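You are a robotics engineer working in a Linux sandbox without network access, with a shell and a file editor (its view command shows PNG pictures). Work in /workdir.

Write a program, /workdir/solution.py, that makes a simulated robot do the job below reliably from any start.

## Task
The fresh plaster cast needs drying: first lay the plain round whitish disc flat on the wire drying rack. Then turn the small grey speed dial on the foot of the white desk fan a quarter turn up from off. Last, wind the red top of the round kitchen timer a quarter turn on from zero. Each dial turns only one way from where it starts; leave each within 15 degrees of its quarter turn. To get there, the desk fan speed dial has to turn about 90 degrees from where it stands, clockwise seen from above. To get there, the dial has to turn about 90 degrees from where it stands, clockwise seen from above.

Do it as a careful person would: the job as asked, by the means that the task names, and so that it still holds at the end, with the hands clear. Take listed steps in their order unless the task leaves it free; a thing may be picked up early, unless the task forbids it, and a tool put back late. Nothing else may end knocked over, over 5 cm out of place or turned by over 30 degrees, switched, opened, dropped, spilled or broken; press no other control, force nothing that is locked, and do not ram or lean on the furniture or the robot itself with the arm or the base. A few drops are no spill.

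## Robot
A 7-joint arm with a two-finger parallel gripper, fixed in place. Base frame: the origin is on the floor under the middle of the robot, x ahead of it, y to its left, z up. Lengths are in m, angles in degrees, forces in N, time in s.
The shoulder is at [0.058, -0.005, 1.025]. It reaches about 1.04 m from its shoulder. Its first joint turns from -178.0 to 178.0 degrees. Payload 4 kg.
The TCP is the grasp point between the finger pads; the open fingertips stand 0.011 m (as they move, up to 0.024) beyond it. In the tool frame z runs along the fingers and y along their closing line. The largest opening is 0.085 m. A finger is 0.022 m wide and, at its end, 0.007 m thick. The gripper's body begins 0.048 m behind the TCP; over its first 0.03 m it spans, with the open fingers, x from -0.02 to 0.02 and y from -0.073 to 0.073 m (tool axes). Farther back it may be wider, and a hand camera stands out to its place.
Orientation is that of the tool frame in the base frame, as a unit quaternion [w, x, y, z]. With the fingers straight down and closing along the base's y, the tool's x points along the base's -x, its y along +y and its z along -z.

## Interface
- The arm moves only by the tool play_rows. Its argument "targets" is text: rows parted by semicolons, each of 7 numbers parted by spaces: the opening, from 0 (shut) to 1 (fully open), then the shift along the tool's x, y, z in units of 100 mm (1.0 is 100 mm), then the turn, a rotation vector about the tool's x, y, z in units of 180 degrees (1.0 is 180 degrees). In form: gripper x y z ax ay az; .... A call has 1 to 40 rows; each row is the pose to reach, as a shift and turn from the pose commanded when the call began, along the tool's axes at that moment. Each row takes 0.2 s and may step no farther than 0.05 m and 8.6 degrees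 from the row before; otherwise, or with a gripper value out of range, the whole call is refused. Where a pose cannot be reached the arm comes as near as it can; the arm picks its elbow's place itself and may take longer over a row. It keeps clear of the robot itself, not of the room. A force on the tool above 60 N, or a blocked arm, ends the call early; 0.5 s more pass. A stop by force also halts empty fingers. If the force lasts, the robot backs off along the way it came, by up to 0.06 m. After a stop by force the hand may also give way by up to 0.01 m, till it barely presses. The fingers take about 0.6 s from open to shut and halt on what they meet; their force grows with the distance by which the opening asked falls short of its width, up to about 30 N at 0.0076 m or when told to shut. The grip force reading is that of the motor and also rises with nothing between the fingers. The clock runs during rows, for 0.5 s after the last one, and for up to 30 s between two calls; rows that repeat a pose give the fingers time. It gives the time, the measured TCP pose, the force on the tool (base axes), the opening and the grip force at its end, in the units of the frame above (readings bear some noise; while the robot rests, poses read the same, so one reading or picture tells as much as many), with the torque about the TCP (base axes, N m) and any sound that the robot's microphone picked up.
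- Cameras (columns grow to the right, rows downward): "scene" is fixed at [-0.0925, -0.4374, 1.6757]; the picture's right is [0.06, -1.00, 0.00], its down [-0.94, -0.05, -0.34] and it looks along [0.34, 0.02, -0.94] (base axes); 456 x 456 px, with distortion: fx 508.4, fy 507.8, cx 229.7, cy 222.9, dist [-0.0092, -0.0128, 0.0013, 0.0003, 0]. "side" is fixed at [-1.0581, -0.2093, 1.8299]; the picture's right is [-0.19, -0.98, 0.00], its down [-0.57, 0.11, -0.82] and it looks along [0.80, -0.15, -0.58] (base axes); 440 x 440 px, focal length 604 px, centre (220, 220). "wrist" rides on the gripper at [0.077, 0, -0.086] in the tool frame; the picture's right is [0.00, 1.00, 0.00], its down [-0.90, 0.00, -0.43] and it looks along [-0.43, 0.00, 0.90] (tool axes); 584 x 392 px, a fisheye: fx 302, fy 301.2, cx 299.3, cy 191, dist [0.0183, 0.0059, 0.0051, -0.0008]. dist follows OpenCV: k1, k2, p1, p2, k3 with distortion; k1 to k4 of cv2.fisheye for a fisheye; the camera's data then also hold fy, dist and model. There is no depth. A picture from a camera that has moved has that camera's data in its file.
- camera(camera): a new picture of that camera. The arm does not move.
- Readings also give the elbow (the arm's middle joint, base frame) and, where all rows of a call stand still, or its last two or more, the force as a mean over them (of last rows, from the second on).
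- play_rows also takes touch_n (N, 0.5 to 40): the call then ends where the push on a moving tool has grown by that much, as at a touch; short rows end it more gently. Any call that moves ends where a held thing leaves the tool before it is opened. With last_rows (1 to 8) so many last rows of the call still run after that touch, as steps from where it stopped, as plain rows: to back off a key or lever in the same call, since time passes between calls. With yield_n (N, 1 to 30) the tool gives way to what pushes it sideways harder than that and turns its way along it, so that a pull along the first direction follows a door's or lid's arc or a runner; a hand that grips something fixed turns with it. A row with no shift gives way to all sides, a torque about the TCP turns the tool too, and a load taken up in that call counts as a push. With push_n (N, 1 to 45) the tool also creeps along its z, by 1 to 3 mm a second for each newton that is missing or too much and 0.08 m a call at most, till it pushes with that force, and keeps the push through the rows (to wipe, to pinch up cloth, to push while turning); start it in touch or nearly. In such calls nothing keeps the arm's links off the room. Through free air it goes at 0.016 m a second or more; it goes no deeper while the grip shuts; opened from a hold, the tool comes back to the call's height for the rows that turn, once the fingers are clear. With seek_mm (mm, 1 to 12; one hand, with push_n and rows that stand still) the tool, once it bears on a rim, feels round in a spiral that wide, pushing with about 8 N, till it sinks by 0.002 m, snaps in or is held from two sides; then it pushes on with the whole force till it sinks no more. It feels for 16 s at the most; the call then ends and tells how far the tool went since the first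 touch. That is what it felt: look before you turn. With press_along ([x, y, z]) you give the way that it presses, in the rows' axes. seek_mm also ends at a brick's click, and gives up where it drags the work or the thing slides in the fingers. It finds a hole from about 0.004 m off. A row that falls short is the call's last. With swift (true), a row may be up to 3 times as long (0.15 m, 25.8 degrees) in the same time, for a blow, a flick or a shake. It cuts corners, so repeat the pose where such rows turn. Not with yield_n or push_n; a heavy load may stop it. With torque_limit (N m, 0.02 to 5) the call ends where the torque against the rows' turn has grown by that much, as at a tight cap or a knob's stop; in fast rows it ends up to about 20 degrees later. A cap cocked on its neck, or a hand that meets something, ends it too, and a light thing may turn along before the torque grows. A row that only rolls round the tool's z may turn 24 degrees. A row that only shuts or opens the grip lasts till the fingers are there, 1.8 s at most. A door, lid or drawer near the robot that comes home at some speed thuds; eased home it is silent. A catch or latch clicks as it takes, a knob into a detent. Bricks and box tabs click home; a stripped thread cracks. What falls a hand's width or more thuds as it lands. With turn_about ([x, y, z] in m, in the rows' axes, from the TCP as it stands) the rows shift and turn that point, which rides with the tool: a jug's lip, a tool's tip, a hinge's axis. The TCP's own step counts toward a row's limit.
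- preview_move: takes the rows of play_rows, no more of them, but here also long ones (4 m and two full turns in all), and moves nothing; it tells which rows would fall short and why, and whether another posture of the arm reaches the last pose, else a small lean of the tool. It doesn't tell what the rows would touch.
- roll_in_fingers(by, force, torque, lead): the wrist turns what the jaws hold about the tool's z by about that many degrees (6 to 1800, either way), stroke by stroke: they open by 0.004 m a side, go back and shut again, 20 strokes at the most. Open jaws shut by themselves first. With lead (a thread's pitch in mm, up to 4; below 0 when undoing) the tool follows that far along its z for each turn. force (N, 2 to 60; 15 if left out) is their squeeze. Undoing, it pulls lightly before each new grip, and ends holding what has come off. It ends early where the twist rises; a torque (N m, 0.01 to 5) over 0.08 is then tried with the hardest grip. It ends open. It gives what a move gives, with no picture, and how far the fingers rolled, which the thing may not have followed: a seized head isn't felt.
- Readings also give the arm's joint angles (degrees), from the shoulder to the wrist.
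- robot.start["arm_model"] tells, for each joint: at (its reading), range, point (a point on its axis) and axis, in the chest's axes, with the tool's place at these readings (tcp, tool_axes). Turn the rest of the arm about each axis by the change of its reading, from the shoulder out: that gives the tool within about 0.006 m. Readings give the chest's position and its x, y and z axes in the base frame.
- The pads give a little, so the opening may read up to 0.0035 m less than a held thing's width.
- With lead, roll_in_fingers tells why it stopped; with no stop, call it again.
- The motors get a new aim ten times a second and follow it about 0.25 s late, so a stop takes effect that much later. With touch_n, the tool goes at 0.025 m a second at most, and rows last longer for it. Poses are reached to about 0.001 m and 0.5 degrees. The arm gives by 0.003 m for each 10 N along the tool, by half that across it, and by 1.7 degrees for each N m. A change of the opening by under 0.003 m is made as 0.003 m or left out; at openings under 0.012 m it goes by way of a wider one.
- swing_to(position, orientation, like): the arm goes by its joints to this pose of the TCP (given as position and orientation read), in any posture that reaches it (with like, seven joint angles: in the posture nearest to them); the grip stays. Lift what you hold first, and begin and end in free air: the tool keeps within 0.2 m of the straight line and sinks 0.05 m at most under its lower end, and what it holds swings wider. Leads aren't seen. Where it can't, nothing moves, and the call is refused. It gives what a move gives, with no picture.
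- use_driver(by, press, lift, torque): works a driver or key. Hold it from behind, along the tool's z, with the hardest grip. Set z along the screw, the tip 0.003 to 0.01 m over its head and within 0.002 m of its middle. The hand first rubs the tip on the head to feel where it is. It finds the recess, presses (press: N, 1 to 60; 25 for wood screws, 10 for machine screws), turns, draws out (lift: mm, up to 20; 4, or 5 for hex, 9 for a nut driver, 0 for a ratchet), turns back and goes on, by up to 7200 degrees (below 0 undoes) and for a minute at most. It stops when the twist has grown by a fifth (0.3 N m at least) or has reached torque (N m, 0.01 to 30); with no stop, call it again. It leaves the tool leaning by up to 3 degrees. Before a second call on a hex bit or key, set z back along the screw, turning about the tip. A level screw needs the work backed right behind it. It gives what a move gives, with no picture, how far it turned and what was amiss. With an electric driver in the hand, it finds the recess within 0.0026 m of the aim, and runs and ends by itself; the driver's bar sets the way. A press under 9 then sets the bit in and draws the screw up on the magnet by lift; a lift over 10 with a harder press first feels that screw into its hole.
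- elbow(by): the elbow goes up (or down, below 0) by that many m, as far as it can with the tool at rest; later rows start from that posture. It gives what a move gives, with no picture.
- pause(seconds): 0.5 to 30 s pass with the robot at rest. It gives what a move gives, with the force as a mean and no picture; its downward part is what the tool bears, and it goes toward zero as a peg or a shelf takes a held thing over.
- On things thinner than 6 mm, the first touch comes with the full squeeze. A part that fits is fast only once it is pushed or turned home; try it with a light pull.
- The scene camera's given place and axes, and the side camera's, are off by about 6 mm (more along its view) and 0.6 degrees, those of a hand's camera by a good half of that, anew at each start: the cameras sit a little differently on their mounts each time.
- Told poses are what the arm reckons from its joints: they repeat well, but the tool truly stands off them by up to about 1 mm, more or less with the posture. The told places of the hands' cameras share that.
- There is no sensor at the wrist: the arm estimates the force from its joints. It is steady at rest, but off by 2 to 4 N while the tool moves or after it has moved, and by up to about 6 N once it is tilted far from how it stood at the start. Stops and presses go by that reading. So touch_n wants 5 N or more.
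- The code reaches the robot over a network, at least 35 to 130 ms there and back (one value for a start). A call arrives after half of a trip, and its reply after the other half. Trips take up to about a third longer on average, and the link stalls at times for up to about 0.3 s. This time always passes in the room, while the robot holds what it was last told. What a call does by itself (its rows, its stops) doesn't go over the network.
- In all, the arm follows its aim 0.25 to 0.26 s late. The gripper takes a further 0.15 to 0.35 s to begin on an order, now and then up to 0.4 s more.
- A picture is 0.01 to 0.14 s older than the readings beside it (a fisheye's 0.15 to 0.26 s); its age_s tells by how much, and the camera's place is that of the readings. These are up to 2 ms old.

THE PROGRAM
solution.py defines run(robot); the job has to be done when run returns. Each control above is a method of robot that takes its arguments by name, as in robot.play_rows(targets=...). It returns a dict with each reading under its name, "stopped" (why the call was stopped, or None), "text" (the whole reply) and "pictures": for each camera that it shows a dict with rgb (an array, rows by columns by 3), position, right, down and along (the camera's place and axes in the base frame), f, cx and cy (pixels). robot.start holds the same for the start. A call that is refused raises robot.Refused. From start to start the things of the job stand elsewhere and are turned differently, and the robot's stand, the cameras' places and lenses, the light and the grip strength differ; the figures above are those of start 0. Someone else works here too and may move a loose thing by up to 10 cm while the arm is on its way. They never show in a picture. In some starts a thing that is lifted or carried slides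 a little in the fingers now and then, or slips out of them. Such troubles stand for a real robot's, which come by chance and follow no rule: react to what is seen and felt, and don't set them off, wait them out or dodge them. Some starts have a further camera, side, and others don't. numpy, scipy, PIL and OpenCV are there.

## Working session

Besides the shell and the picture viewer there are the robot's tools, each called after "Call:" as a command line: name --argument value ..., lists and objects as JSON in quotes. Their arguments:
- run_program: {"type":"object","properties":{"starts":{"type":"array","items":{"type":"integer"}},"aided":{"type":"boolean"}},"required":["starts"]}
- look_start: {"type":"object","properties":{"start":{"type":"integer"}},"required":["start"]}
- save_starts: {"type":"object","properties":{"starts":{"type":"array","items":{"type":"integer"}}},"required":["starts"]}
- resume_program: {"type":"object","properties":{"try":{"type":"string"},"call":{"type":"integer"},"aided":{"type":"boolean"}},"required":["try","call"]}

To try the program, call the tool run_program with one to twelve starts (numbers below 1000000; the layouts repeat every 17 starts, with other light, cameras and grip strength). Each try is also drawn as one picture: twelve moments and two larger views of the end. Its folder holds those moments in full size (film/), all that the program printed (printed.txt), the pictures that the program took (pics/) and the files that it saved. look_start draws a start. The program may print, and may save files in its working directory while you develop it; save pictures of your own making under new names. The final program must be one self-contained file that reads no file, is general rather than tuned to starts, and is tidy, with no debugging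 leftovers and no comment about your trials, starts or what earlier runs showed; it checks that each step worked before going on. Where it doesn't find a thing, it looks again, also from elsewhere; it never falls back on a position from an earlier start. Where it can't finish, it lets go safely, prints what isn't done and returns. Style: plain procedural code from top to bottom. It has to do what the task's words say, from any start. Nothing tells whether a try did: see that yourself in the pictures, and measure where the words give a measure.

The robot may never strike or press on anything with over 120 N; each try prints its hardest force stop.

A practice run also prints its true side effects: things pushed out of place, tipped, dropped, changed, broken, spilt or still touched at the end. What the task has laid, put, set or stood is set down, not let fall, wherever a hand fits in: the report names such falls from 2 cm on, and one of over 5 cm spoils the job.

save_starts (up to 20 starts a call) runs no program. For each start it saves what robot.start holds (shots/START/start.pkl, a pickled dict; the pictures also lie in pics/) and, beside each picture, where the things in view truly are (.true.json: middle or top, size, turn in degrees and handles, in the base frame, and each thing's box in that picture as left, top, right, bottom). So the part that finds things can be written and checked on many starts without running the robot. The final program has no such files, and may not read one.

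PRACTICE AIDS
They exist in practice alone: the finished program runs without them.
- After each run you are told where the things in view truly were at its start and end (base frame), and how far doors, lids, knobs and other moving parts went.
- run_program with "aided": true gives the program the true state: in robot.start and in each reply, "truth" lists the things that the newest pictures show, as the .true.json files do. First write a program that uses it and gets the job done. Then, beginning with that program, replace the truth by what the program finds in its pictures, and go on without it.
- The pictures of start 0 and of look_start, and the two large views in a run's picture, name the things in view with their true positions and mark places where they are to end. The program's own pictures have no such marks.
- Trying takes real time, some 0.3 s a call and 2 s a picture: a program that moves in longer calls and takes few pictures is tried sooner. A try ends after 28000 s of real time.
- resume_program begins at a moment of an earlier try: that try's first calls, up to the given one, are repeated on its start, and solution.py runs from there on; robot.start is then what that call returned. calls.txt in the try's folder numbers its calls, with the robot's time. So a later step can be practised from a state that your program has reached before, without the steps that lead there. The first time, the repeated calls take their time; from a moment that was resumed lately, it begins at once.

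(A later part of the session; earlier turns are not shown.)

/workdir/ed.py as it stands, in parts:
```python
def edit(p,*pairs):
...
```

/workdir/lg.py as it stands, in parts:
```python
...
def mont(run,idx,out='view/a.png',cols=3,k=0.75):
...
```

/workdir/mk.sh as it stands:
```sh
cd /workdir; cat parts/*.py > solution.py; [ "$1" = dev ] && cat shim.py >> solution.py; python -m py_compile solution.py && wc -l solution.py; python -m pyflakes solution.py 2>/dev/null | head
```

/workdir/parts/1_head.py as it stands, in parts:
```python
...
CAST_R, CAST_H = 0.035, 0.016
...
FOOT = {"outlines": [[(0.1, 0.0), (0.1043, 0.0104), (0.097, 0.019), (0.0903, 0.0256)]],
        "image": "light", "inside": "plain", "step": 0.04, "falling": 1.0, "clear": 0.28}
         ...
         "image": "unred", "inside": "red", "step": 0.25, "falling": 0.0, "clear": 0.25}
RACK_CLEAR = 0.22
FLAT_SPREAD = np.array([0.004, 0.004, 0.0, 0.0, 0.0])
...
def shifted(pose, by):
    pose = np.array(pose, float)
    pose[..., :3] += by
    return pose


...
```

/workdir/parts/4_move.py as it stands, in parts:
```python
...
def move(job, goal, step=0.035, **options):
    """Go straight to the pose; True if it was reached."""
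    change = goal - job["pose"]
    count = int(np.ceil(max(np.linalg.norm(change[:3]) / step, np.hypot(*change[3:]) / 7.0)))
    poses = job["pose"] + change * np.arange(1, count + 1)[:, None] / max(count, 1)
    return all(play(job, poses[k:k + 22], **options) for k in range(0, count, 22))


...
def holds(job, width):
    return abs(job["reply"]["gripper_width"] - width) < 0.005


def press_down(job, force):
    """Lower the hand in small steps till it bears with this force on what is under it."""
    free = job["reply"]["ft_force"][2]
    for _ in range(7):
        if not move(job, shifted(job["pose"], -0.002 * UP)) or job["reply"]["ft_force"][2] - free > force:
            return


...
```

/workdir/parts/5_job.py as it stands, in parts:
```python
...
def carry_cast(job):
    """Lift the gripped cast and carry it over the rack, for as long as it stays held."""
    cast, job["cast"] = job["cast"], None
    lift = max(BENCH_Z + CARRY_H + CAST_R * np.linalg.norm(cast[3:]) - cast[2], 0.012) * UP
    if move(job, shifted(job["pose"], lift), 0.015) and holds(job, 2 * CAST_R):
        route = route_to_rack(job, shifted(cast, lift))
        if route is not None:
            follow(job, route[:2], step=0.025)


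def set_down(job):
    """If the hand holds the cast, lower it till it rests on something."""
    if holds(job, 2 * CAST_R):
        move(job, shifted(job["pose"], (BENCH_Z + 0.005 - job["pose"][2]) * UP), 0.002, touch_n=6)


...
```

```bash
cd /workdir && for s in 13 14 12; do echo "== $s"; grep -v "best_route \[\|set_opening 0.085\|set_opening 0.05" runs/015_start$s/ev.txt | cut -c1-150; done
```

```text
== 13
  0   1.8 spot_fan [ 0.306 -0.478  0.74 ] 0.000 1.127 (0.5s)
  2   9.4 find_round KNOB 1 0.507 err [-1.4 -0.4]  (0.1s)
  2   9.4 find_round FOOT 1 0.392 err [-1.3 -0.3]  (0.1s)
  2   9.4 find_round CAST 1 0.583 err [-1.7 -0.6  0. ] tilt 0/0 (0.6s)
  2   9.4 find_round CAST 1 0.565 err [12.8  4.7  0. ] tilt 0/0 (0.6s)
  2   9.4 find_round TIMER 1 0.592 err [-0.8 -1.4]  (0.4s)
  2   9.4 find_round TIMER 1 0.590 err [12.1  3.5]  (0.4s)
  2   9.4 find_rack [ 0.147 -0.435  0.74 ] 0.000 0.402 (5.0s)
  5  25.9 find_rack [ 0.143 -0.436  0.74 ] 0.000 0.486 (6.7s)
  8  46.9 find_round TIMER 3 0.648 err [-0.5 -0.7]  (0.8s)
  8  46.9 find_rack [ 0.156 -0.45   0.74 ] 0.000 0.193 (3.5s)
  8  46.9 find_round CAST 3 0.570 err [-0.9 -0.5  0. ] tilt 0/0 (1.1s)
  8  46.9 find_round CAST 3 0.380 err [-32.6   2.7  31. ] tilt 0/0 (1.0s)
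  8  46.9 find_round CAST 3 0.590 err [-2.  -0.3  1.3] tilt 2/0 (0.6s)
  8  46.9 lies_on_rack False (0.0s)
  9  59.5 find_round CAST 1 0.657 err [-0.5 -0.2  0. ] tilt 0/0 (0.1s)
 10  63.8 find_round CAST 1 0.644 err [ 0.4 -0.4  0. ] tilt 0/0 (0.1s)
 10  66.2 close_in True (12.7s)
 10  68.0 set_opening 0.070 (2.2s)
 10  76.3 STOP stopped in row 10: the force on the tool changed by as much as was ask [0.6, 3.8, 1.2]
 10  76.3 set_down [ 0.14  -0.411  0.793 49.759 40.241] (3.4s)
 13  91.4 find_round TIMER 3 0.462 err [ 0.9 -1. ]  (0.7s)
 13  91.4 find_rack [ 0.144 -0.435  0.74 ] 0.000 0.374 (1.5s)
 13  91.4 find_round CAST 3 0.314 err [-167.4  -14.6  -31. ] tilt 0/0 (0.5s)
 13  91.4 find_round CAST 3 0.424 err [-1.  -0.6  0. ] tilt 0/0 (0.4s)
 13  91.4 find_round CAST 3 0.392 err [-1.5  1.3 -4.3] tilt 10/0 (0.3s)
 13  91.4 lies_on_rack True (0.0s)
 14 103.6 find_round KNOB 1 0.422 err [ 0.  -0.6]  (0.0s)
 14 103.6 pointer_bearing 1.000 0.333 0.000 (0.0s)
 14 116.5 set_opening 0.028 (1.8s)
 14 123.5 set_opening 0.028 (1.1s)
 14 129.9 set_opening 0.028 (0.9s)
 15 144.3 find_round KNOB 1 0.442 err [ 0.1 -0.3]  (0.0s)
 15 144.3 pointer_bearing -91.000 0.266 89.900 (0.0s)
 18 157.1 find_round TIMER 3 0.626 err [-0.7 -0.6]  (0.3s)
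 19 169.1 find_round TIMER 1 0.530 err [-0.5 -0.1]  (0.0s)
 19 169.1 mark_bearing None 0.000 92.000 (0.0s)
 20 174.7 find_round TIMER 1 0.450 err [-0.5 -0.4]  (0.0s)
 20 174.7 mark_bearing 2.000 0.000 92.000 (0.0s)
 21 182.7 find_round TIMER 1 0.557 err [-0.5 -0.6]  (0.1s)
 22 186.1 find_round TIMER 1 0.530 err [-0.1 -0.6]  (0.1s)
 22 188.5 close_in True (8.7s)
 22 190.3 set_opening 0.062 (1.2s)
 22 193.4 force [-1.  4. 11.]
 22 194.2 force [-2.  5. 14.]
 22 195.0 force [-1.  5. 15.]
 22 195.0 press_down None [-1.3, 4.8, 15.3] (4.8s)
 22 197.8 force [-2.  2. 14.]
 22 205.5 set_opening 0.061 (1.6s)
 22 208.8 force [-2.  4. 12.]
 22 209.5 force [-2.  5. 15.]
 22 210.3 force [-4.  6. 17.]
 22 210.3 press_down None [-3.5, 5.9, 16.9] (5.5s)
 22 213.1 force [-1.  2. 16.]
 23 222.2 find_round TIMER 1 0.445 err [-0.6 -0.6]  (0.0s)
 23 222.2 mark_bearing -3.000 84.600 87.000 (0.0s)
== 14
  0   2.0 spot_fan [0.634 0.072 0.74 ] 42.000 1.169 (0.3s)
  2  22.2 find_round KNOB 1 0.431 err [ 0.6 -0.4]  (0.2s)
  2  22.2 find_round FOOT 1 0.387 err [1.8 0.6]  (0.2s)
  2  22.2 find_round CAST 1 0.581 err [-0.3 -0.5  0. ] tilt 0/0 (0.7s)
  2  22.2 find_round CAST 1 0.468 err [17.8 -1.7  0. ] tilt 0/0 (0.7s)
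  2  22.2 find_round TIMER 1 0.602 err [-1.3 -0. ]  (0.3s)
  2  22.2 find_round TIMER 1 0.531 err [11.7 -2.9]  (0.2s)
  2  22.2 find_rack [0.484 0.009 0.74 ] 45.000 0.471 (2.3s)
  5  42.3 find_rack [0.481 0.007 0.74 ] 45.000 0.490 (4.1s)
  8  71.2 find_round TIMER 3 0.427 err [-1.6 -0.9]  (0.4s)
  8  71.2 find_rack [0.482 0.006 0.74 ] 45.000 0.416 (1.6s)
  8  71.2 find_round CAST 3 0.540 err [-0.4 -0.4  0. ] tilt 0/0 (0.5s)
  8  71.2 find_round CAST 3 0.319 err [-70.5 125.6  31. ] tilt 0/0 (0.8s)
  8  71.2 find_round CAST 3 0.555 err [-0.3 -0.3 -1.3] tilt 2/0 (0.3s)
  8  71.2 lies_on_rack False (0.0s)
  9  78.0 find_round CAST 1 0.544 err [ 0.4 -1.   0. ] tilt 0/0 (0.2s)
 10  82.3 find_round CAST 1 0.587 err [ 0.6 -1.   0. ] tilt 0/0 (0.2s)
 10  84.6 close_in True (11.0s)
 10  86.3 set_opening 0.070 (1.1s)
 10  93.5 STOP stopped in row 10: the force on the tool changed by as much as was ask [-0.6, -1.9, 2.0]
 10  93.5 set_down [  0.461   0.028   0.79  156.819   0.112] (3.6s)
 13 113.5 find_round TIMER 3 0.000 err [-570.7  387.3]  (0.4s)
 13 113.5 find_rack [0.48  0.006 0.74 ] 45.000 0.375 (2.3s)
 13 113.5 find_round CAST 3 0.254 err [-107.2 -122.4  -31. ] tilt 0/0 (0.8s)
 13 113.5 find_round CAST 3 0.545 err [ 0.8 -0.2  0. ] tilt 0/0 (0.8s)
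 13 113.5 find_round CAST 3 0.563 err [ 0.8  0.  -0.8] tilt 2/0 (0.5s)
 13 113.5 lies_on_rack True (0.0s)
 14 123.8 find_round KNOB 1 0.460 err [ 0.  -0.3]  (0.0s)
 14 123.8 pointer_bearing 45.000 0.399 0.000 (0.0s)
 14 135.8 set_opening 0.028 (1.4s)
 14 142.6 set_opening 0.028 (1.5s)
 14 149.1 set_opening 0.028 (1.3s)
 15 162.7 find_round KNOB 1 0.505 err [ 0.3 -0.9]  (0.0s)
 15 162.7 pointer_bearing -44.000 0.283 89.600 (0.0s)
 18 182.1 find_round TIMER 3 0.648 err [-0.6 -0.7]  (0.3s)
 19 195.5 find_round TIMER 1 0.418 err [ 0.5 -0.8]  (0.0s)
 19 195.5 mark_bearing None 0.000 -82.000 (0.0s)
 20 206.9 find_round TIMER 1 0.412 err [ 1.  -0.1]  (0.0s)
 20 206.9 mark_bearing None 0.000 -82.000 (0.0s)
 21 221.2 find_round TIMER 1 0.599 err [-0.6 -0.8]  (0.0s)
 21 221.2 mark_bearing -173.000 0.000 -82.000 (0.0s)
 22 234.2 find_round TIMER 1 0.613 err [-0.6 -0.5]  (0.1s)
 23 238.3 find_round TIMER 1 0.619 err [-0.9 -0.8]  (0.1s)
 23 240.4 close_in True (13.4s)
 23 243.1 set_opening 0.062 (2.0s)
 23 246.1 force [-5.  1. 12.]
 23 246.9 force [-4.  0. 14.]
 23 247.6 force [-5.  1. 16.]
 23 248.4 force [-6.  1. 18.]
 23 248.4 press_down None [-6.2, 1.4, 18.1] (6.2s)
 23 251.2 force [-4.  2. 19.]
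 23 258.9 set_opening 0.061 (1.6s)
 23 262.0 force [-6.  2. 12.]
 23 262.7 force [-6.  2. 14.]
 23 263.5 force [-5.  1. 15.]
 23 264.3 force [-5.  1. 17.]
 23 264.3 press_down None [-4.6, 1.0, 17.1] (5.7s)
 23 267.0 force [-4.  3. 18.]
 24 274.7 find_round TIMER 1 0.644 err [-0.5 -0.4]  (0.0s)
 24 274.7 mark_bearing -176.000 85.000 -86.000 (0.0s)
== 12
  0   1.2 spot_fan [ 0.251 -0.54   0.74 ] 0.000 1.158 (0.4s)
  2   8.2 find_round KNOB 1 0.504 err [-1.  -0.6]  (0.0s)
  2   8.2 find_round FOOT 1 0.428 err [-0.2  0. ]  (0.0s)
  2   8.2 find_round CAST 1 0.458 err [-2.  0.  0.] tilt 0/0 (0.4s)
  2   8.2 find_round CAST 1 0.546 err [ 3.6 -7.8  0. ] tilt 0/0 (0.6s)
  2   8.2 find_round TIMER 1 0.588 err [-1.3 -0.9]  (0.4s)
  2   8.2 find_round TIMER 1 0.587 err [ 6.9 -9.5]  (0.4s)
  2   8.2 find_rack [ 0.122 -0.485  0.74 ] 0.000 0.400 (4.9s)
  5  23.0 find_rack [ 0.093 -0.485  0.74 ] 0.000 0.542 (7.2s)
  8  39.1 find_round TIMER 3 0.614 err [-1.5 -0.9]  (1.2s)
  8  39.1 find_rack [ 0.094 -0.486  0.74 ] 0.000 0.464 (4.2s)
  8  39.1 find_round CAST 3 0.537 err [-2.  -0.2  0. ] tilt 0/0 (1.0s)
  8  39.1 find_round CAST 3 0.268 err [-31.2 167.9  31. ] tilt 0/0 (0.7s)
  8  39.1 find_round CAST 3 0.566 err [-1.6 -0.7 -1.2] tilt 2/0 (0.3s)
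  8  39.1 lies_on_rack False (0.0s)
  9  46.4 find_round CAST 1 0.561 err [-1.4  0.   0. ] tilt 0/0 (0.1s)
 10  50.4 find_round CAST 1 0.606 err [-1.4  0.4  0. ] tilt 0/0 (0.1s)
 10  52.5 close_in True (9.2s)
 10  54.2 set_opening 0.070 (1.2s)
 10  58.0 STOP stopped in row 4: the held thing left the tool; the commanded pose is  [0.1, 2.0, 2.1]
 10  58.0 set_down [  0.089  -0.54    0.813 -52.072  10.21 ] (0.0s)
 13  73.5 find_round TIMER 3 0.603 err [-1.1 -0.8]  (0.4s)
 13  73.5 find_rack [ 0.093 -0.486  0.74 ] 0.000 0.448 (1.5s)
 13  73.5 find_round CAST 3 0.330 err [ 125.4 -136.9  -21. ] tilt 0/42 (0.5s)
 13  73.5 find_round CAST 3 0.267 err [-120.2  112.    10. ] tilt 0/42 (0.9s)
 13  73.5 find_round CAST 3 0.563 err [-0.7 -0.4 -0.2] tilt 41/42 (2.9s)
 13  73.5 lies_on_rack False (0.0s)
 14  81.5 find_round CAST 1 0.491 err [-1.   0.7 -0.2] tilt 41/42 (0.1s)
 15  85.7 find_round CAST 1 0.526 err [ 0.6 -3.2 -0.2] tilt 41/42 (0.1s)
 15  87.8 close_in True (10.4s)
 15  89.5 set_opening 0.070 (1.9s)
 15  91.0 STOP stopped in row 4: the held thing left the tool; the commanded pose is  [1.3, 0.0, -1.3]
 15  91.0 set_down [ 0.062 -0.599  0.83  87.584  9.979] (0.0s)
 18 105.6 find_round TIMER 3 0.583 err [-1.2 -0.8]  (0.4s)
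 18 105.6 find_rack [ 0.093 -0.485  0.74 ] 0.000 0.507 (2.2s)
 18 105.6 find_round CAST 3 0.327 err [ -7.  172.2 -17. ] tilt 0/31 (0.7s)
 18 105.6 find_round CAST 3 0.303 err [-69.7 141.2  14. ] tilt 0/31 (0.7s)
 18 105.6 find_round CAST 3 0.588 err [-1.4  0.4 -0.9] tilt 30/31 (2.4s)
 18 105.6 lies_on_rack False (0.0s)
 19 117.4 find_round CAST 1 0.447 err [-1.3  0.2 -0.9] tilt 30/31 (0.1s)
 20 121.4 find_round CAST 1 0.480 err [ 0.1 -3.5 -0.9] tilt 30/31 (0.1s)
 20 123.5 close_in True (16.3s)
 20 125.2 set_opening 0.070 (2.3s)
 20 132.9 STOP stopped in row 9: the force on the tool changed by as much as was aske [-0.6, 0.4, 0.1]
 20 132.9 set_down [  0.09   -0.454   0.795 162.586 -19.818] (3.3s)
 23 148.4 find_round TIMER 3 0.460 err [-1.4 -0.6]  (0.4s)
 23 148.4 find_rack [ 0.094 -0.484  0.74 ] 0.000 0.355 (1.6s)
 23 148.4 find_round CAST 3 0.228 err [ 71.3 -90.9 -31. ] tilt 0/0 (0.4s)
 23 148.4 find_round CAST 3 0.421 err [-1.6 -0.3  0. ] tilt 0/0 (0.4s)
 23 148.4 find_round CAST 3 0.446 err [-1.2  0.1 -1.3] tilt 4/0 (0.3s)
 23 148.4 lies_on_rack True (0.0s)
 24 158.0 find_round KNOB 1 0.378 err [-0.9 -0.5]  (0.0s)
 24 158.0 pointer_bearing -2.000 0.414 0.000 (0.0s)
 24 170.8 set_opening 0.028 (1.6s)
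 24 177.4 set_opening 0.028 (0.9s)
 24 184.4 set_opening 0.028 (1.7s)
 25 198.7 find_round KNOB 1 0.460 err [-0.8 -0.7]  (0.0s)
 25 198.7 pointer_bearing -91.000 0.270 91.200 (0.0s)
 28 211.1 find_round TIMER 3 0.635 err [-1.7 -0.3]  (0.3s)
 29 214.4 find_round TIMER 1 0.615 err [-1.7 -0.1]  (0.0s)
 29 214.4 mark_bearing 115.000 0.000 -154.000 (0.0s)
 30 219.9 find_round TIMER 1 0.627 err [-1.3 -0.7]  (0.1s)
 31 223.2 find_round TIMER 1 0.624 err [-1.3 -0.6]  (0.0s)
 31 225.3 close_in True (8.9s)
 31 227.2 set_opening 0.062 (2.1s)
 31 231.0 force [-1.  6. 11.]
 31 231.8 force [-1.  5. 13.]
 31 232.5 force [-1.  6. 15.]
 31 232.5 press_down None [-1.4, 6.5, 14.8] (5.4s)
 31 234.5 force [-1.  2. 13.]
 31 241.5 set_opening 0.062 (1.4s)
 31 246.0 force [-1.  4. 12.]
 31 246.8 force [-2.  6. 14.]
 31 246.8 press_down None [-1.5, 5.7, 14.5] (4.5s)
 31 248.8 force [ 0.  4. 13.]
 31 255.7 set_opening 0.062 (1.4s)
 31 260.2 force [-1.  5. 11.]
 31 261.0 force [-2.  7. 14.]
 31 261.0 press_down None [-1.5, 6.6, 13.6] (4.5s)
 31 263.0 force [ 0.  4. 13.]
 32 274.7 find_round TIMER 1 0.592 err [-1.1 -0.9]  (0.0s)
 32 274.7 mark_bearing 115.000 87.600 -155.000 (0.0s)
```

View /workdir/runs/015_start13/film.png

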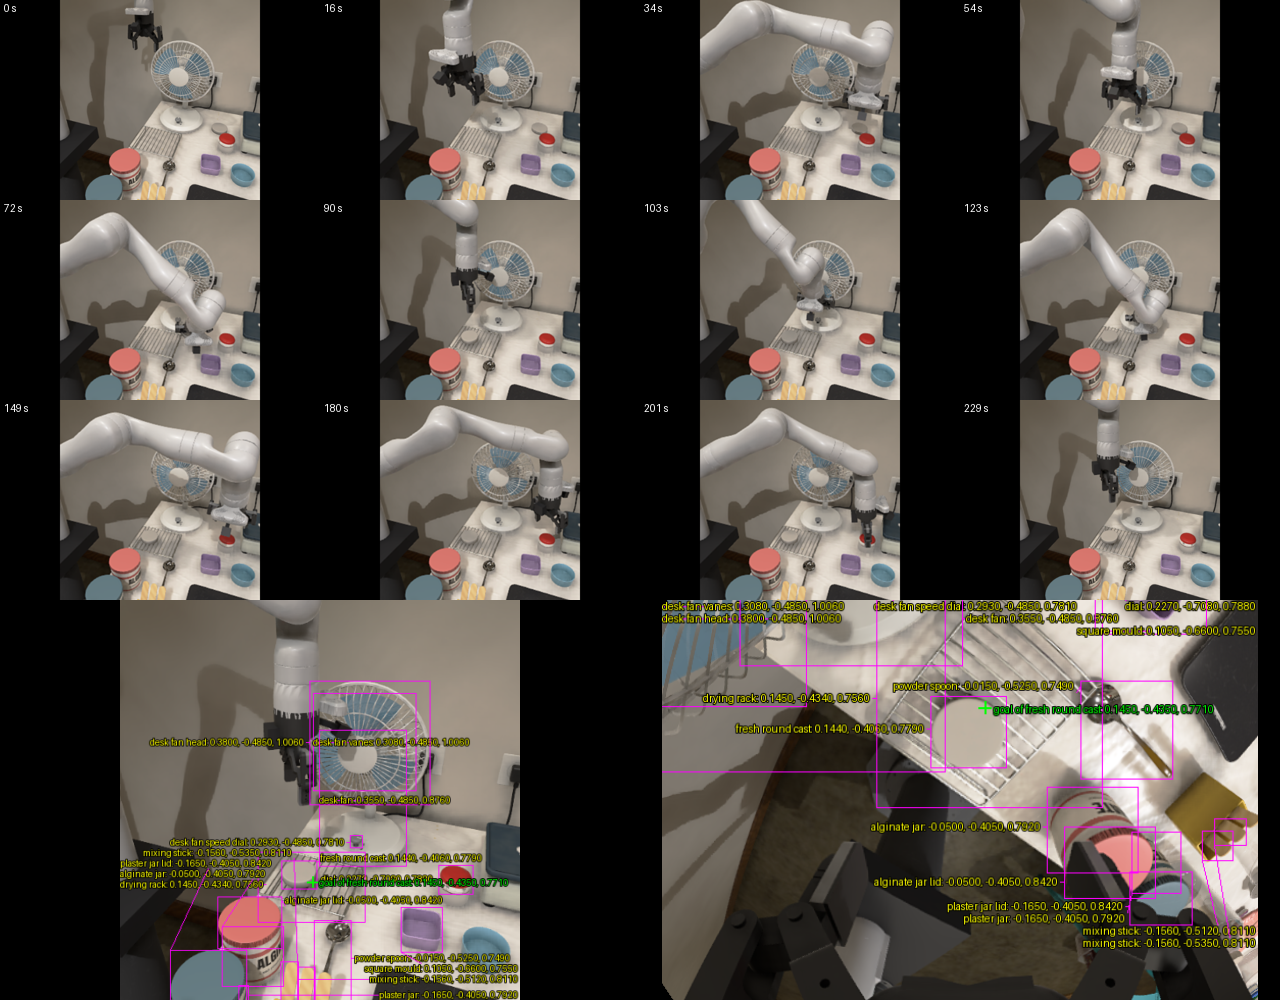

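```bash
cd /workdir && cat > evs.sh <<'E'
# brief event log
for d in "$@"; do echo "== $d"; grep -v "best_route \[\|set_opening 0.085\|set_opening 0.05\| force \[\|FOOT\|spot_fan\|set_opening 0.028\|set_opening 0.06[12]" $d/ev.txt | sed 's/ ([0-9.]*s)//; s/find_round //; s/: the force on the tool changed.*\[/ touch [/' | cut -c1-120; done
E
sh evs.sh runs/015_start9 runs/015_start11 runs/015_start5
```

```text
== runs/015_start9
  2   8.4 KNOB 1 0.533 err [-0.3 -0.7] 
  2   8.4 CAST 1 0.372 err [-203.1  197.     0. ] tilt 0/0
  2   8.4 CAST 1 0.485 err [1.1 3.8 0. ] tilt 0/0
  2   8.4 TIMER 1 0.491 err [-0.2 -0. ] 
  2   8.4 TIMER 1 0.558 err [1.9 4.3] 
  2   8.4 find_rack [ 0.095 -0.486  0.74 ] 0.000 0.470
  5  23.2 find_rack [ 0.093 -0.485  0.74 ] 0.000 0.541
  8  37.8 TIMER 3 0.001 err [23.1 -2.3] 
  8  37.8 find_rack [ 0.097 -0.501  0.74 ] 0.000 0.187
  8  37.8 CAST 3 0.512 err [-0.4 -0.2  0. ] tilt 0/0
  8  37.8 CAST 3 0.341 err [-80.  210.3  31. ] tilt 0/0
  8  37.8 CAST 3 0.537 err [-1.6  0.2  1.3] tilt 2/0
  8  37.8 lies_on_rack False
  9  45.0 CAST 1 0.604 err [-0.7 -0.3  0. ] tilt 0/0
 10  48.9 CAST 1 0.589 err [-0.5 -0.2  0. ] tilt 0/0
 10  51.2 close_in True
 10  52.8 set_opening 0.070
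 10  60.9 STOP stopped in row 10 touch [-0.4, 0.5, 0.7]
 10  60.9 set_down [ 0.089 -0.457  0.794 26.777 29.988]
 13  76.4 TIMER 3 0.469 err [-0.4 -2. ] 
 13  76.4 find_rack [ 0.094 -0.486  0.74 ] 0.000 0.390
 13  76.4 CAST 3 0.274 err [ -95.3 -101.6  -31. ] tilt 0/0
 13  76.4 CAST 3 0.356 err [-1.1 -0.1  0. ] tilt 0/0
 13  76.4 CAST 3 0.418 err [ 25.2  44.5 -11.9] tilt 54/0
 13  76.4 lies_on_rack False
 14  92.4 CAST 1 0.298 err [ -1.4 -29.5 -11.9] tilt 54/0
 14  92.4 close_in False
 17 113.2 TIMER 3 0.457 err [-2.1 -2. ] 
 17 113.2 find_rack [ 0.095 -0.485  0.74 ] 0.000 0.369
 17 113.2 CAST 3 0.218 err [-92.7 -99.6 -31. ] tilt 0/0
 17 113.2 CAST 3 0.425 err [-0.6  0.4  0. ] tilt 0/0
 17 113.2 CAST 3 0.452 err [-0.1  0.3 -1.2] tilt 1/0
 17 113.2 lies_on_rack True
 18 122.9 KNOB 1 0.414 err [-0.  -0.3] 
 18 122.9 pointer_bearing 0.000 0.377 0.000
 19 162.0 KNOB 1 0.464 err [-0.1 -0.1] 
 19 162.0 pointer_bearing -90.000 0.256 89.700
 22 178.9 TIMER 3 0.626 err [-0.4 -0.3] 
 23 189.8 TIMER 1 0.599 err [ 0.2 -0.6] 
 23 189.8 mark_bearing -90.000 0.000 0.000
 24 197.0 TIMER 1 0.606 err [-0.4  0. ] 
 25 200.3 TIMER 1 0.629 err [-0.4 -0.1] 
 25 202.6 close_in True
 25 208.8 press_down None [0.0, 6.9, 17.7]
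 26 224.6 TIMER 1 0.571 err [-0.8 -0.8] 
 26 224.6 mark_bearing -90.000 89.800 -1.000
== runs/015_start11
  2   7.4 KNOB 1 0.541 err [-0.9  0. ] 
  2   7.4 CAST 1 0.467 err [-2.7  1.1  0. ] tilt 0/0
  2   7.4 CAST 1 0.528 err [-0.2 -0.7  0. ] tilt 0/0
  2   7.4 TIMER 1 0.569 err [-0.6  0.9] 
  2   7.4 TIMER 1 0.564 err [-0.7 -1. ] 
  2   7.4 find_rack [ 0.096 -0.434  0.74 ] 0.000 0.437
  5  22.5 find_rack [ 0.094 -0.435  0.74 ] 0.000 0.529
  8  37.2 TIMER 3 0.000 err [-90.8 -69.2] 
  8  37.2 find_rack [ 0.096 -0.435  0.74 ] 0.000 0.274
  8  37.2 CAST 3 0.520 err [-0.6  0.8  0. ] tilt 0/0
  8  37.2 CAST 3 0.284 err [-22.4   7.   31. ] tilt 0/0
  8  37.2 CAST 3 0.540 err [-0.3  0.8 -0.5] tilt 3/0
  8  37.2 lies_on_rack False
  9  44.5 CAST 1 0.556 err [-0.2  0.5  0. ] tilt 0/0
 10  48.8 CAST 1 0.569 err [ 0. -0.  0.] tilt 0/0
 10  51.1 close_in True
 10  53.0 set_opening 0.070
 10  56.8 STOP stopped in row 6: the held thing left the tool; the commanded pose is  [-1.3, -0.8, 0.5]
 10  56.8 set_down [  0.127  -0.597   0.809 -16.901  29.872]
 13  76.0 TIMER 3 0.586 err [-0.  -0.6] 
 13  76.0 find_rack [ 0.096 -0.436  0.74 ] 0.000 0.415
 13  76.0 CAST 3 0.562 err [-0.6  0.5  0. ] tilt 0/0
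 13  76.0 CAST 3 0.288 err [-38.4 221.2  31. ] tilt 0/0
 13  76.0 CAST 3 0.562 err [-0.3  0.3 -0.6] tilt 2/0
 13  76.0 lies_on_rack False
 14  87.3 CAST 1 0.570 err [-0.3  0.3  0. ] tilt 0/0
 15  91.6 CAST 1 0.519 err [-1.2  0.7  0. ] tilt 0/0
 15  94.6 close_in True
 15  96.3 set_opening 0.070
 15 102.5 set_down [  0.094  -0.406   0.807 -16.901  10.   ]
 18 124.3 TIMER 3 0.508 err [ 0.3 -0.1] 
 18 124.3 find_rack [ 0.095 -0.42   0.74 ] 0.000 0.309
 18 124.3 CAST 3 0.270 err [-178.    26.1  -31. ] tilt 0/0
 18 124.3 CAST 3 0.426 err [-0.8  0.1  0. ] tilt 0/0
 18 124.3 CAST 3 0.507 err [-0.4 -0.1 -2. ] tilt 1/0
 18 124.3 lies_on_rack True
 19 139.5 KNOB 1 0.427 err [ 0.1 -0.1] 
 19 139.5 pointer_bearing -1.000 0.247 0.000
 20 181.6 KNOB 1 0.436 err [ 0.2 -0.2] 
 20 181.6 pointer_bearing -88.000 0.224 90.100
 23 206.0 TIMER 3 0.586 err [0.4 0. ] 
 24 213.9 TIMER 1 0.515 err [ 0.6 -0.8] 
 24 213.9 mark_bearing -90.000 0.000 0.000
 25 223.2 TIMER 1 0.636 err [-0.1 -0.3] 
 26 226.4 TIMER 1 0.645 err [ 0.2 -0.2] 
 26 228.8 close_in True
 26 234.7 press_down None [0.1, 4.3, 14.1]
 27 251.0 TIMER 1 0.522 err [-0. -1.] 
 27 251.0 mark_bearing -92.000 88.200 -2.000
== runs/015_start5
  2  12.4 KNOB 1 0.540 err [0.6 0.1] 
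  2  12.4 CAST 1 0.435 err [-0.1  0.8  0. ] tilt 0/0
  2  12.4 CAST 1 0.436 err [4.7 7.2 0. ] tilt 0/0
  2  12.4 TIMER 1 0.569 err [0.9 1.1] 
  2  12.4 TIMER 1 0.528 err [1.9 2.3] 
  2  12.4 find_rack [ 0.096 -0.435  0.74 ] 0.000 0.446
  5  28.0 find_rack [ 0.094 -0.434  0.74 ] 0.000 0.528
  8  42.4 TIMER 3 0.159 err [1.6 0.7] 
  8  42.4 find_rack [ 0.098 -0.463  0.74 ] 0.000 0.275
  8  42.4 CAST 3 0.503 err [0.9 1.3 0. ] tilt 0/0
  8  42.4 CAST 3 0.336 err [-70.4 229.3  31. ] tilt 0/0
  8  42.4 CAST 3 0.521 err [ 1.3  1.1 -0.7] tilt 3/0
  8  42.4 lies_on_rack False
  9  48.9 CAST 1 0.422 err [0.4 1.2 0. ] tilt 0/0
 10  53.1 CAST 1 0.489 err [0.4 0.8 0. ] tilt 0/0
 10  55.5 close_in True
 10  57.3 set_opening 0.070
 10  65.4 STOP stopped in row 10 touch [-0.4, 0.3, 0.6]
 10  65.4 set_down [  0.095  -0.432   0.794 -19.97   20.085]
 13  86.2 TIMER 3 0.581 err [0.7 1.1] 
 13  86.2 find_rack [ 0.096 -0.434  0.74 ] 0.000 0.337
 13  86.2 CAST 3 0.270 err [-173.2   21.5  -31. ] tilt 0/0
 13  86.2 CAST 3 0.410 err [0.2 0.9 0. ] tilt 0/0
 13  86.2 CAST 3 0.443 err [ 0.6  1.3 -1.6] tilt 1/0
 13  86.2 lies_on_rack True
 14 102.1 KNOB 1 0.434 err [1.6 0.4] 
 14 102.1 pointer_bearing -1.000 0.353 0.000
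 15 143.1 KNOB 1 0.441 err [1.6 0.1] 
 15 143.1 pointer_bearing -92.000 0.247 91.200
 18 170.5 TIMER 3 0.555 err [1.3 0.5] 
 19 177.8 TIMER 1 0.544 err [ 1.4 -0.5] 
 19 177.8 mark_bearing -90.000 0.000 0.000
 20 187.6 TIMER 1 0.637 err [ 1.1 -0.1] 
 21 191.7 TIMER 1 0.635 err [1.3 0. ] 
 21 194.1 close_in True
 21 200.1 press_down None [-0.5, 5.7, 14.4]
 22 216.7 TIMER 1 0.520 err [ 1.4 -0.3] 
 22 216.7 mark_bearing -91.000 88.800 -1.000
```

```bash
cd /workdir && sed -n '48,66p' runs/015_start11/calls.txt | cut -c1-220; echo; grep -h find_rack runs/01[2-5]_*/ev.txt | awk '{print $1}' | sort -n | uniq -c | head -3; cat h.py; cat lg.py; cat ed.py
```

```text
48 76.1 s camera
49 81.9 s play_rows
50 84.3 s play_rows
51 86.3 s play_rows
52 87.3 s pause
53 87.4 s camera
54 90.5 s play_rows
55 91.6 s pause
56 91.7 s camera
57 94.6 s play_rows
58 96.3 s play_rows
59 97.9 s play_rows
60 99.9 s play_rows
61 102.5 s play_rows
62 104.5 s play_rows
63 105.9 s play_rows
64 107.4 s play_rows
65 108.5 s pause
66 108.5 s camera

     15 2
     15 5
     12 8
import glob,pickle,os,numpy as np,cv2,time
np.set_printoptions(precision=2,suppress=True,linewidth=200)
for f in sorted(glob.glob('/workdir/parts/[1-4]*.py')): exec(compile(open(f).read(),f,'exec'),globals())
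def logs(pat='*'):
    for f in sorted(glob.glob(f'/workdir/runs/{pat}/log.pkl')):
        d=pickle.load(open(f,'rb'))
        if not isinstance(d,dict) or len(d['log'])<5: continue
        d['name']=f.split('/')[-2]
        d['mount']=hand_camera_mount([d['start']['pictures']['wrist']]+[e['pic'] for e in d['log'][:5] if e['cam']=='wrist'])
        yield d
def V(d,e):
    if 'view' not in e: e['view']=hand_view(e['pic'],e['reply'],d['mount']) if e['cam']=='wrist' else make_view(e['pic'])
    return e['view']
def named(d,*names): return [e for e in d['log'] if e['name'] in names]
def bgr(e): return cv2.cvtColor(e['pic']['rgb'],cv2.COLOR_RGB2BGR)
def tile(ims,cols,out='/workdir/view/a.png'):
    h=max(i.shape[0] for i in ims); w=max(i.shape[1] for i in ims)
    ims=[np.pad(i,((0,h-i.shape[0]),(0,w-i.shape[1]),(0,0))) for i in ims]
    while len(ims)%cols: ims.append(ims[0]*0)
    cv2.imwrite(out,np.vstack([np.hstack(ims[k:k+cols]) for k in range(0,len(ims),cols)]))
import pickle,sys,numpy as np
from base import *
def show(run,a=0,b=999):
    d=pickle.load(open(f'runs/{run}/log.pkl','rb'))
    for i,e in list(enumerate(d['log']))[a:b]:
        r=e['reply']; p,R=pose_of(r); h=np.degrees(np.arctan2(R[1,1],R[0,1]))-90; l=np.degrees(np.arctan2(R[:2,2]@[np.cos(np.radians(h)),np.sin(np.radians(h))],-R[2,2]))
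        c=e['known'].get('fresh round cast',{})
        print(i,e['name'],r['time_s'],p.round(3),round(h),round(l),np.round(r['joint angles']).astype(int),r['gripper_width'],np.round(r['ft_force'],0),c.get('centre'),c.get('tilt'),(r['stopped'] or '')[:40])
if __name__=='__main__': show(sys.argv[1],*map(int,sys.argv[2:]))
def mont(run,idx,out='view/a.png',cols=3,k=0.75):
    import cv2
    d=pickle.load(open(f'runs/{run}/log.pkl','rb')); ims=[]
    for i in idx:
        e=d['log'][i]; im=cv2.resize(cv2.cvtColor(e['pic']['rgb'],cv2.COLOR_RGB2BGR),(int(584*k),int(392*k)),interpolation=cv2.INTER_AREA)
        cv2.putText(im,f"{i} {e['name']}",(5,18),0,.55,(0,200,0),2); ims.append(im)
    while len(ims)%cols: ims.append(ims[0]*0)
    cv2.imwrite(out,np.vstack([np.hstack(ims[j:j+cols]) for j in range(0,len(ims),cols)]))
def edit(p,*pairs):
    p='/workdir/'+p
    s=open(p).read()
    for a,b in pairs:
        if isinstance(a,tuple):
            i=s.index(a[0]); j=s.index(a[1],i); s=s[:i]+b+s[j:]
        else:
            assert a in s,a; s=s.replace(a,b)
    open(p,'w').write(s)
```

```bash
cd /workdir && python lg.py 015_start11 14 18 | cut -c1-200; python -c "
import lg; lg.mont('015_start9',[11,12,13,15,16,17])"; ls runs | tr '\n' ' '
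```

```text
14 close_in 87.3 [ 0.134 -0.627  0.849] -17 10 [ -88   51    1   64  -12   62 -104] 0.0851 [-1. -1.  1.] [0.15, -0.632, 0.748] 0 
15 close_in 91.6 [ 0.143 -0.629  0.795] -17 10 [ -87   55    1   66  -12   56 -103] 0.0851 [-1. -1.  1.] [0.15, -0.632, 0.748] 0 
16 survey 108.5 [ 0.058 -0.395  0.942] -17 16 [-107   18   -5  109  -18   53  -84] 0.0851 [-1. -2. -1.] [0.093, -0.431, 0.779] 0 
17 survey 114.5 [ 0.083 -0.441  0.942] 73 16 [-96  35 -10  80   0  80 -20] 0.0851 [-1. -1. -1.] [0.093, -0.431, 0.779] 0 
002_start0 003_start0 004_start0 009_start1 009_start13 011_start0 011_start12 011_start4 011_start6 011_start7 011_start9 012_start9 013_start6 013_start9 014_start12 014_start13 014_start14 014_start6 014_start7 014_start9 015_start11 015_start12 015_start13 015_start14 015_start5 015_start9 
```

View /workdir/view/a.png

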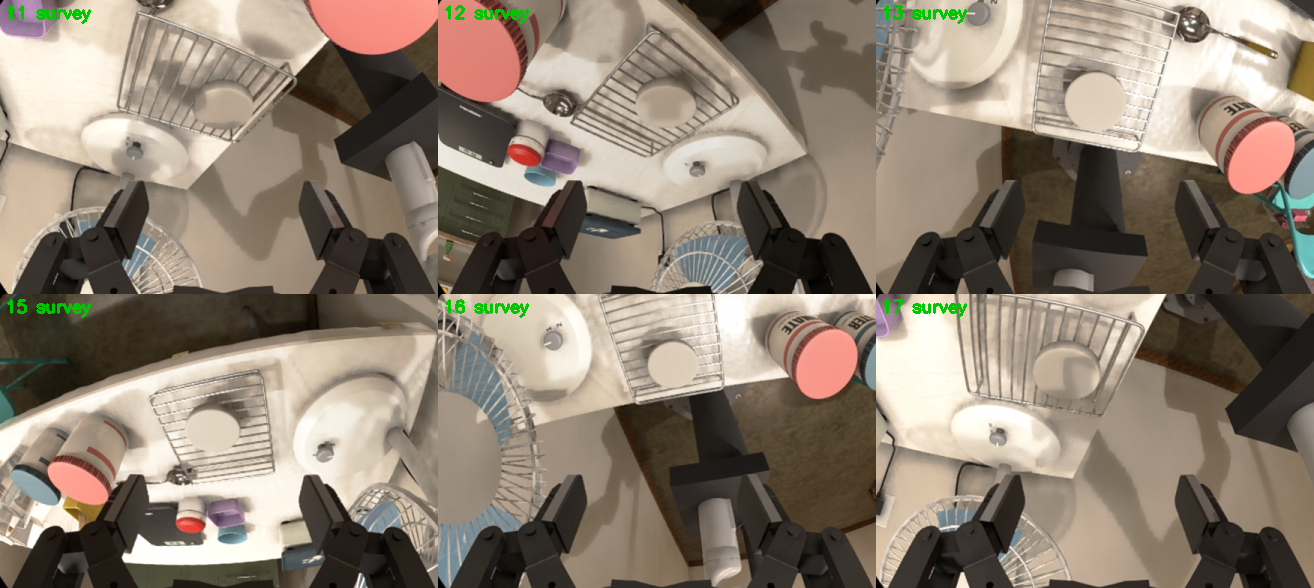

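```bash
cd /workdir && python - <<'E'
from ed import edit
edit('parts/1_head.py',("RACK_CLEAR = 0.22","RACK_CLEAR = 0.33"))
edit('parts/5_job.py',('''    if move(job, shifted(job["pose"], lift), 0.015) and holds(job, 2 * CAST_R):''','''    if move(job, shifted(job["pose"], lift), 0.015) and holds_something(job):'''),
('''    """If the hand holds the cast, lower it till it rests on something."""
    if holds(job, 2 * CAST_R):''','''    """If the hand holds the cast, lower it till it rests on something."""
    if holds_something(job):'''))
edit('parts/4_move.py',('''def press_down(''','''def holds_something(job):
    return job["opening"] == 0.0 and job["reply"]["gripper_width"] > 0.012


def press_down('''))
E
sh mk.sh dev; grep -h find_rack runs/01[2-5]_*/ev.txt | awk '$1==5' | sed 's/.*\] //' | awk '{print $2}' | sort -n | tr '\n' ' '
```

```text
1191 solution.py
0.057 0.089 0.095 0.459 0.473 0.481 0.486 0.490 0.502 0.527 0.528 0.529 0.541 0.542 0.569 
```

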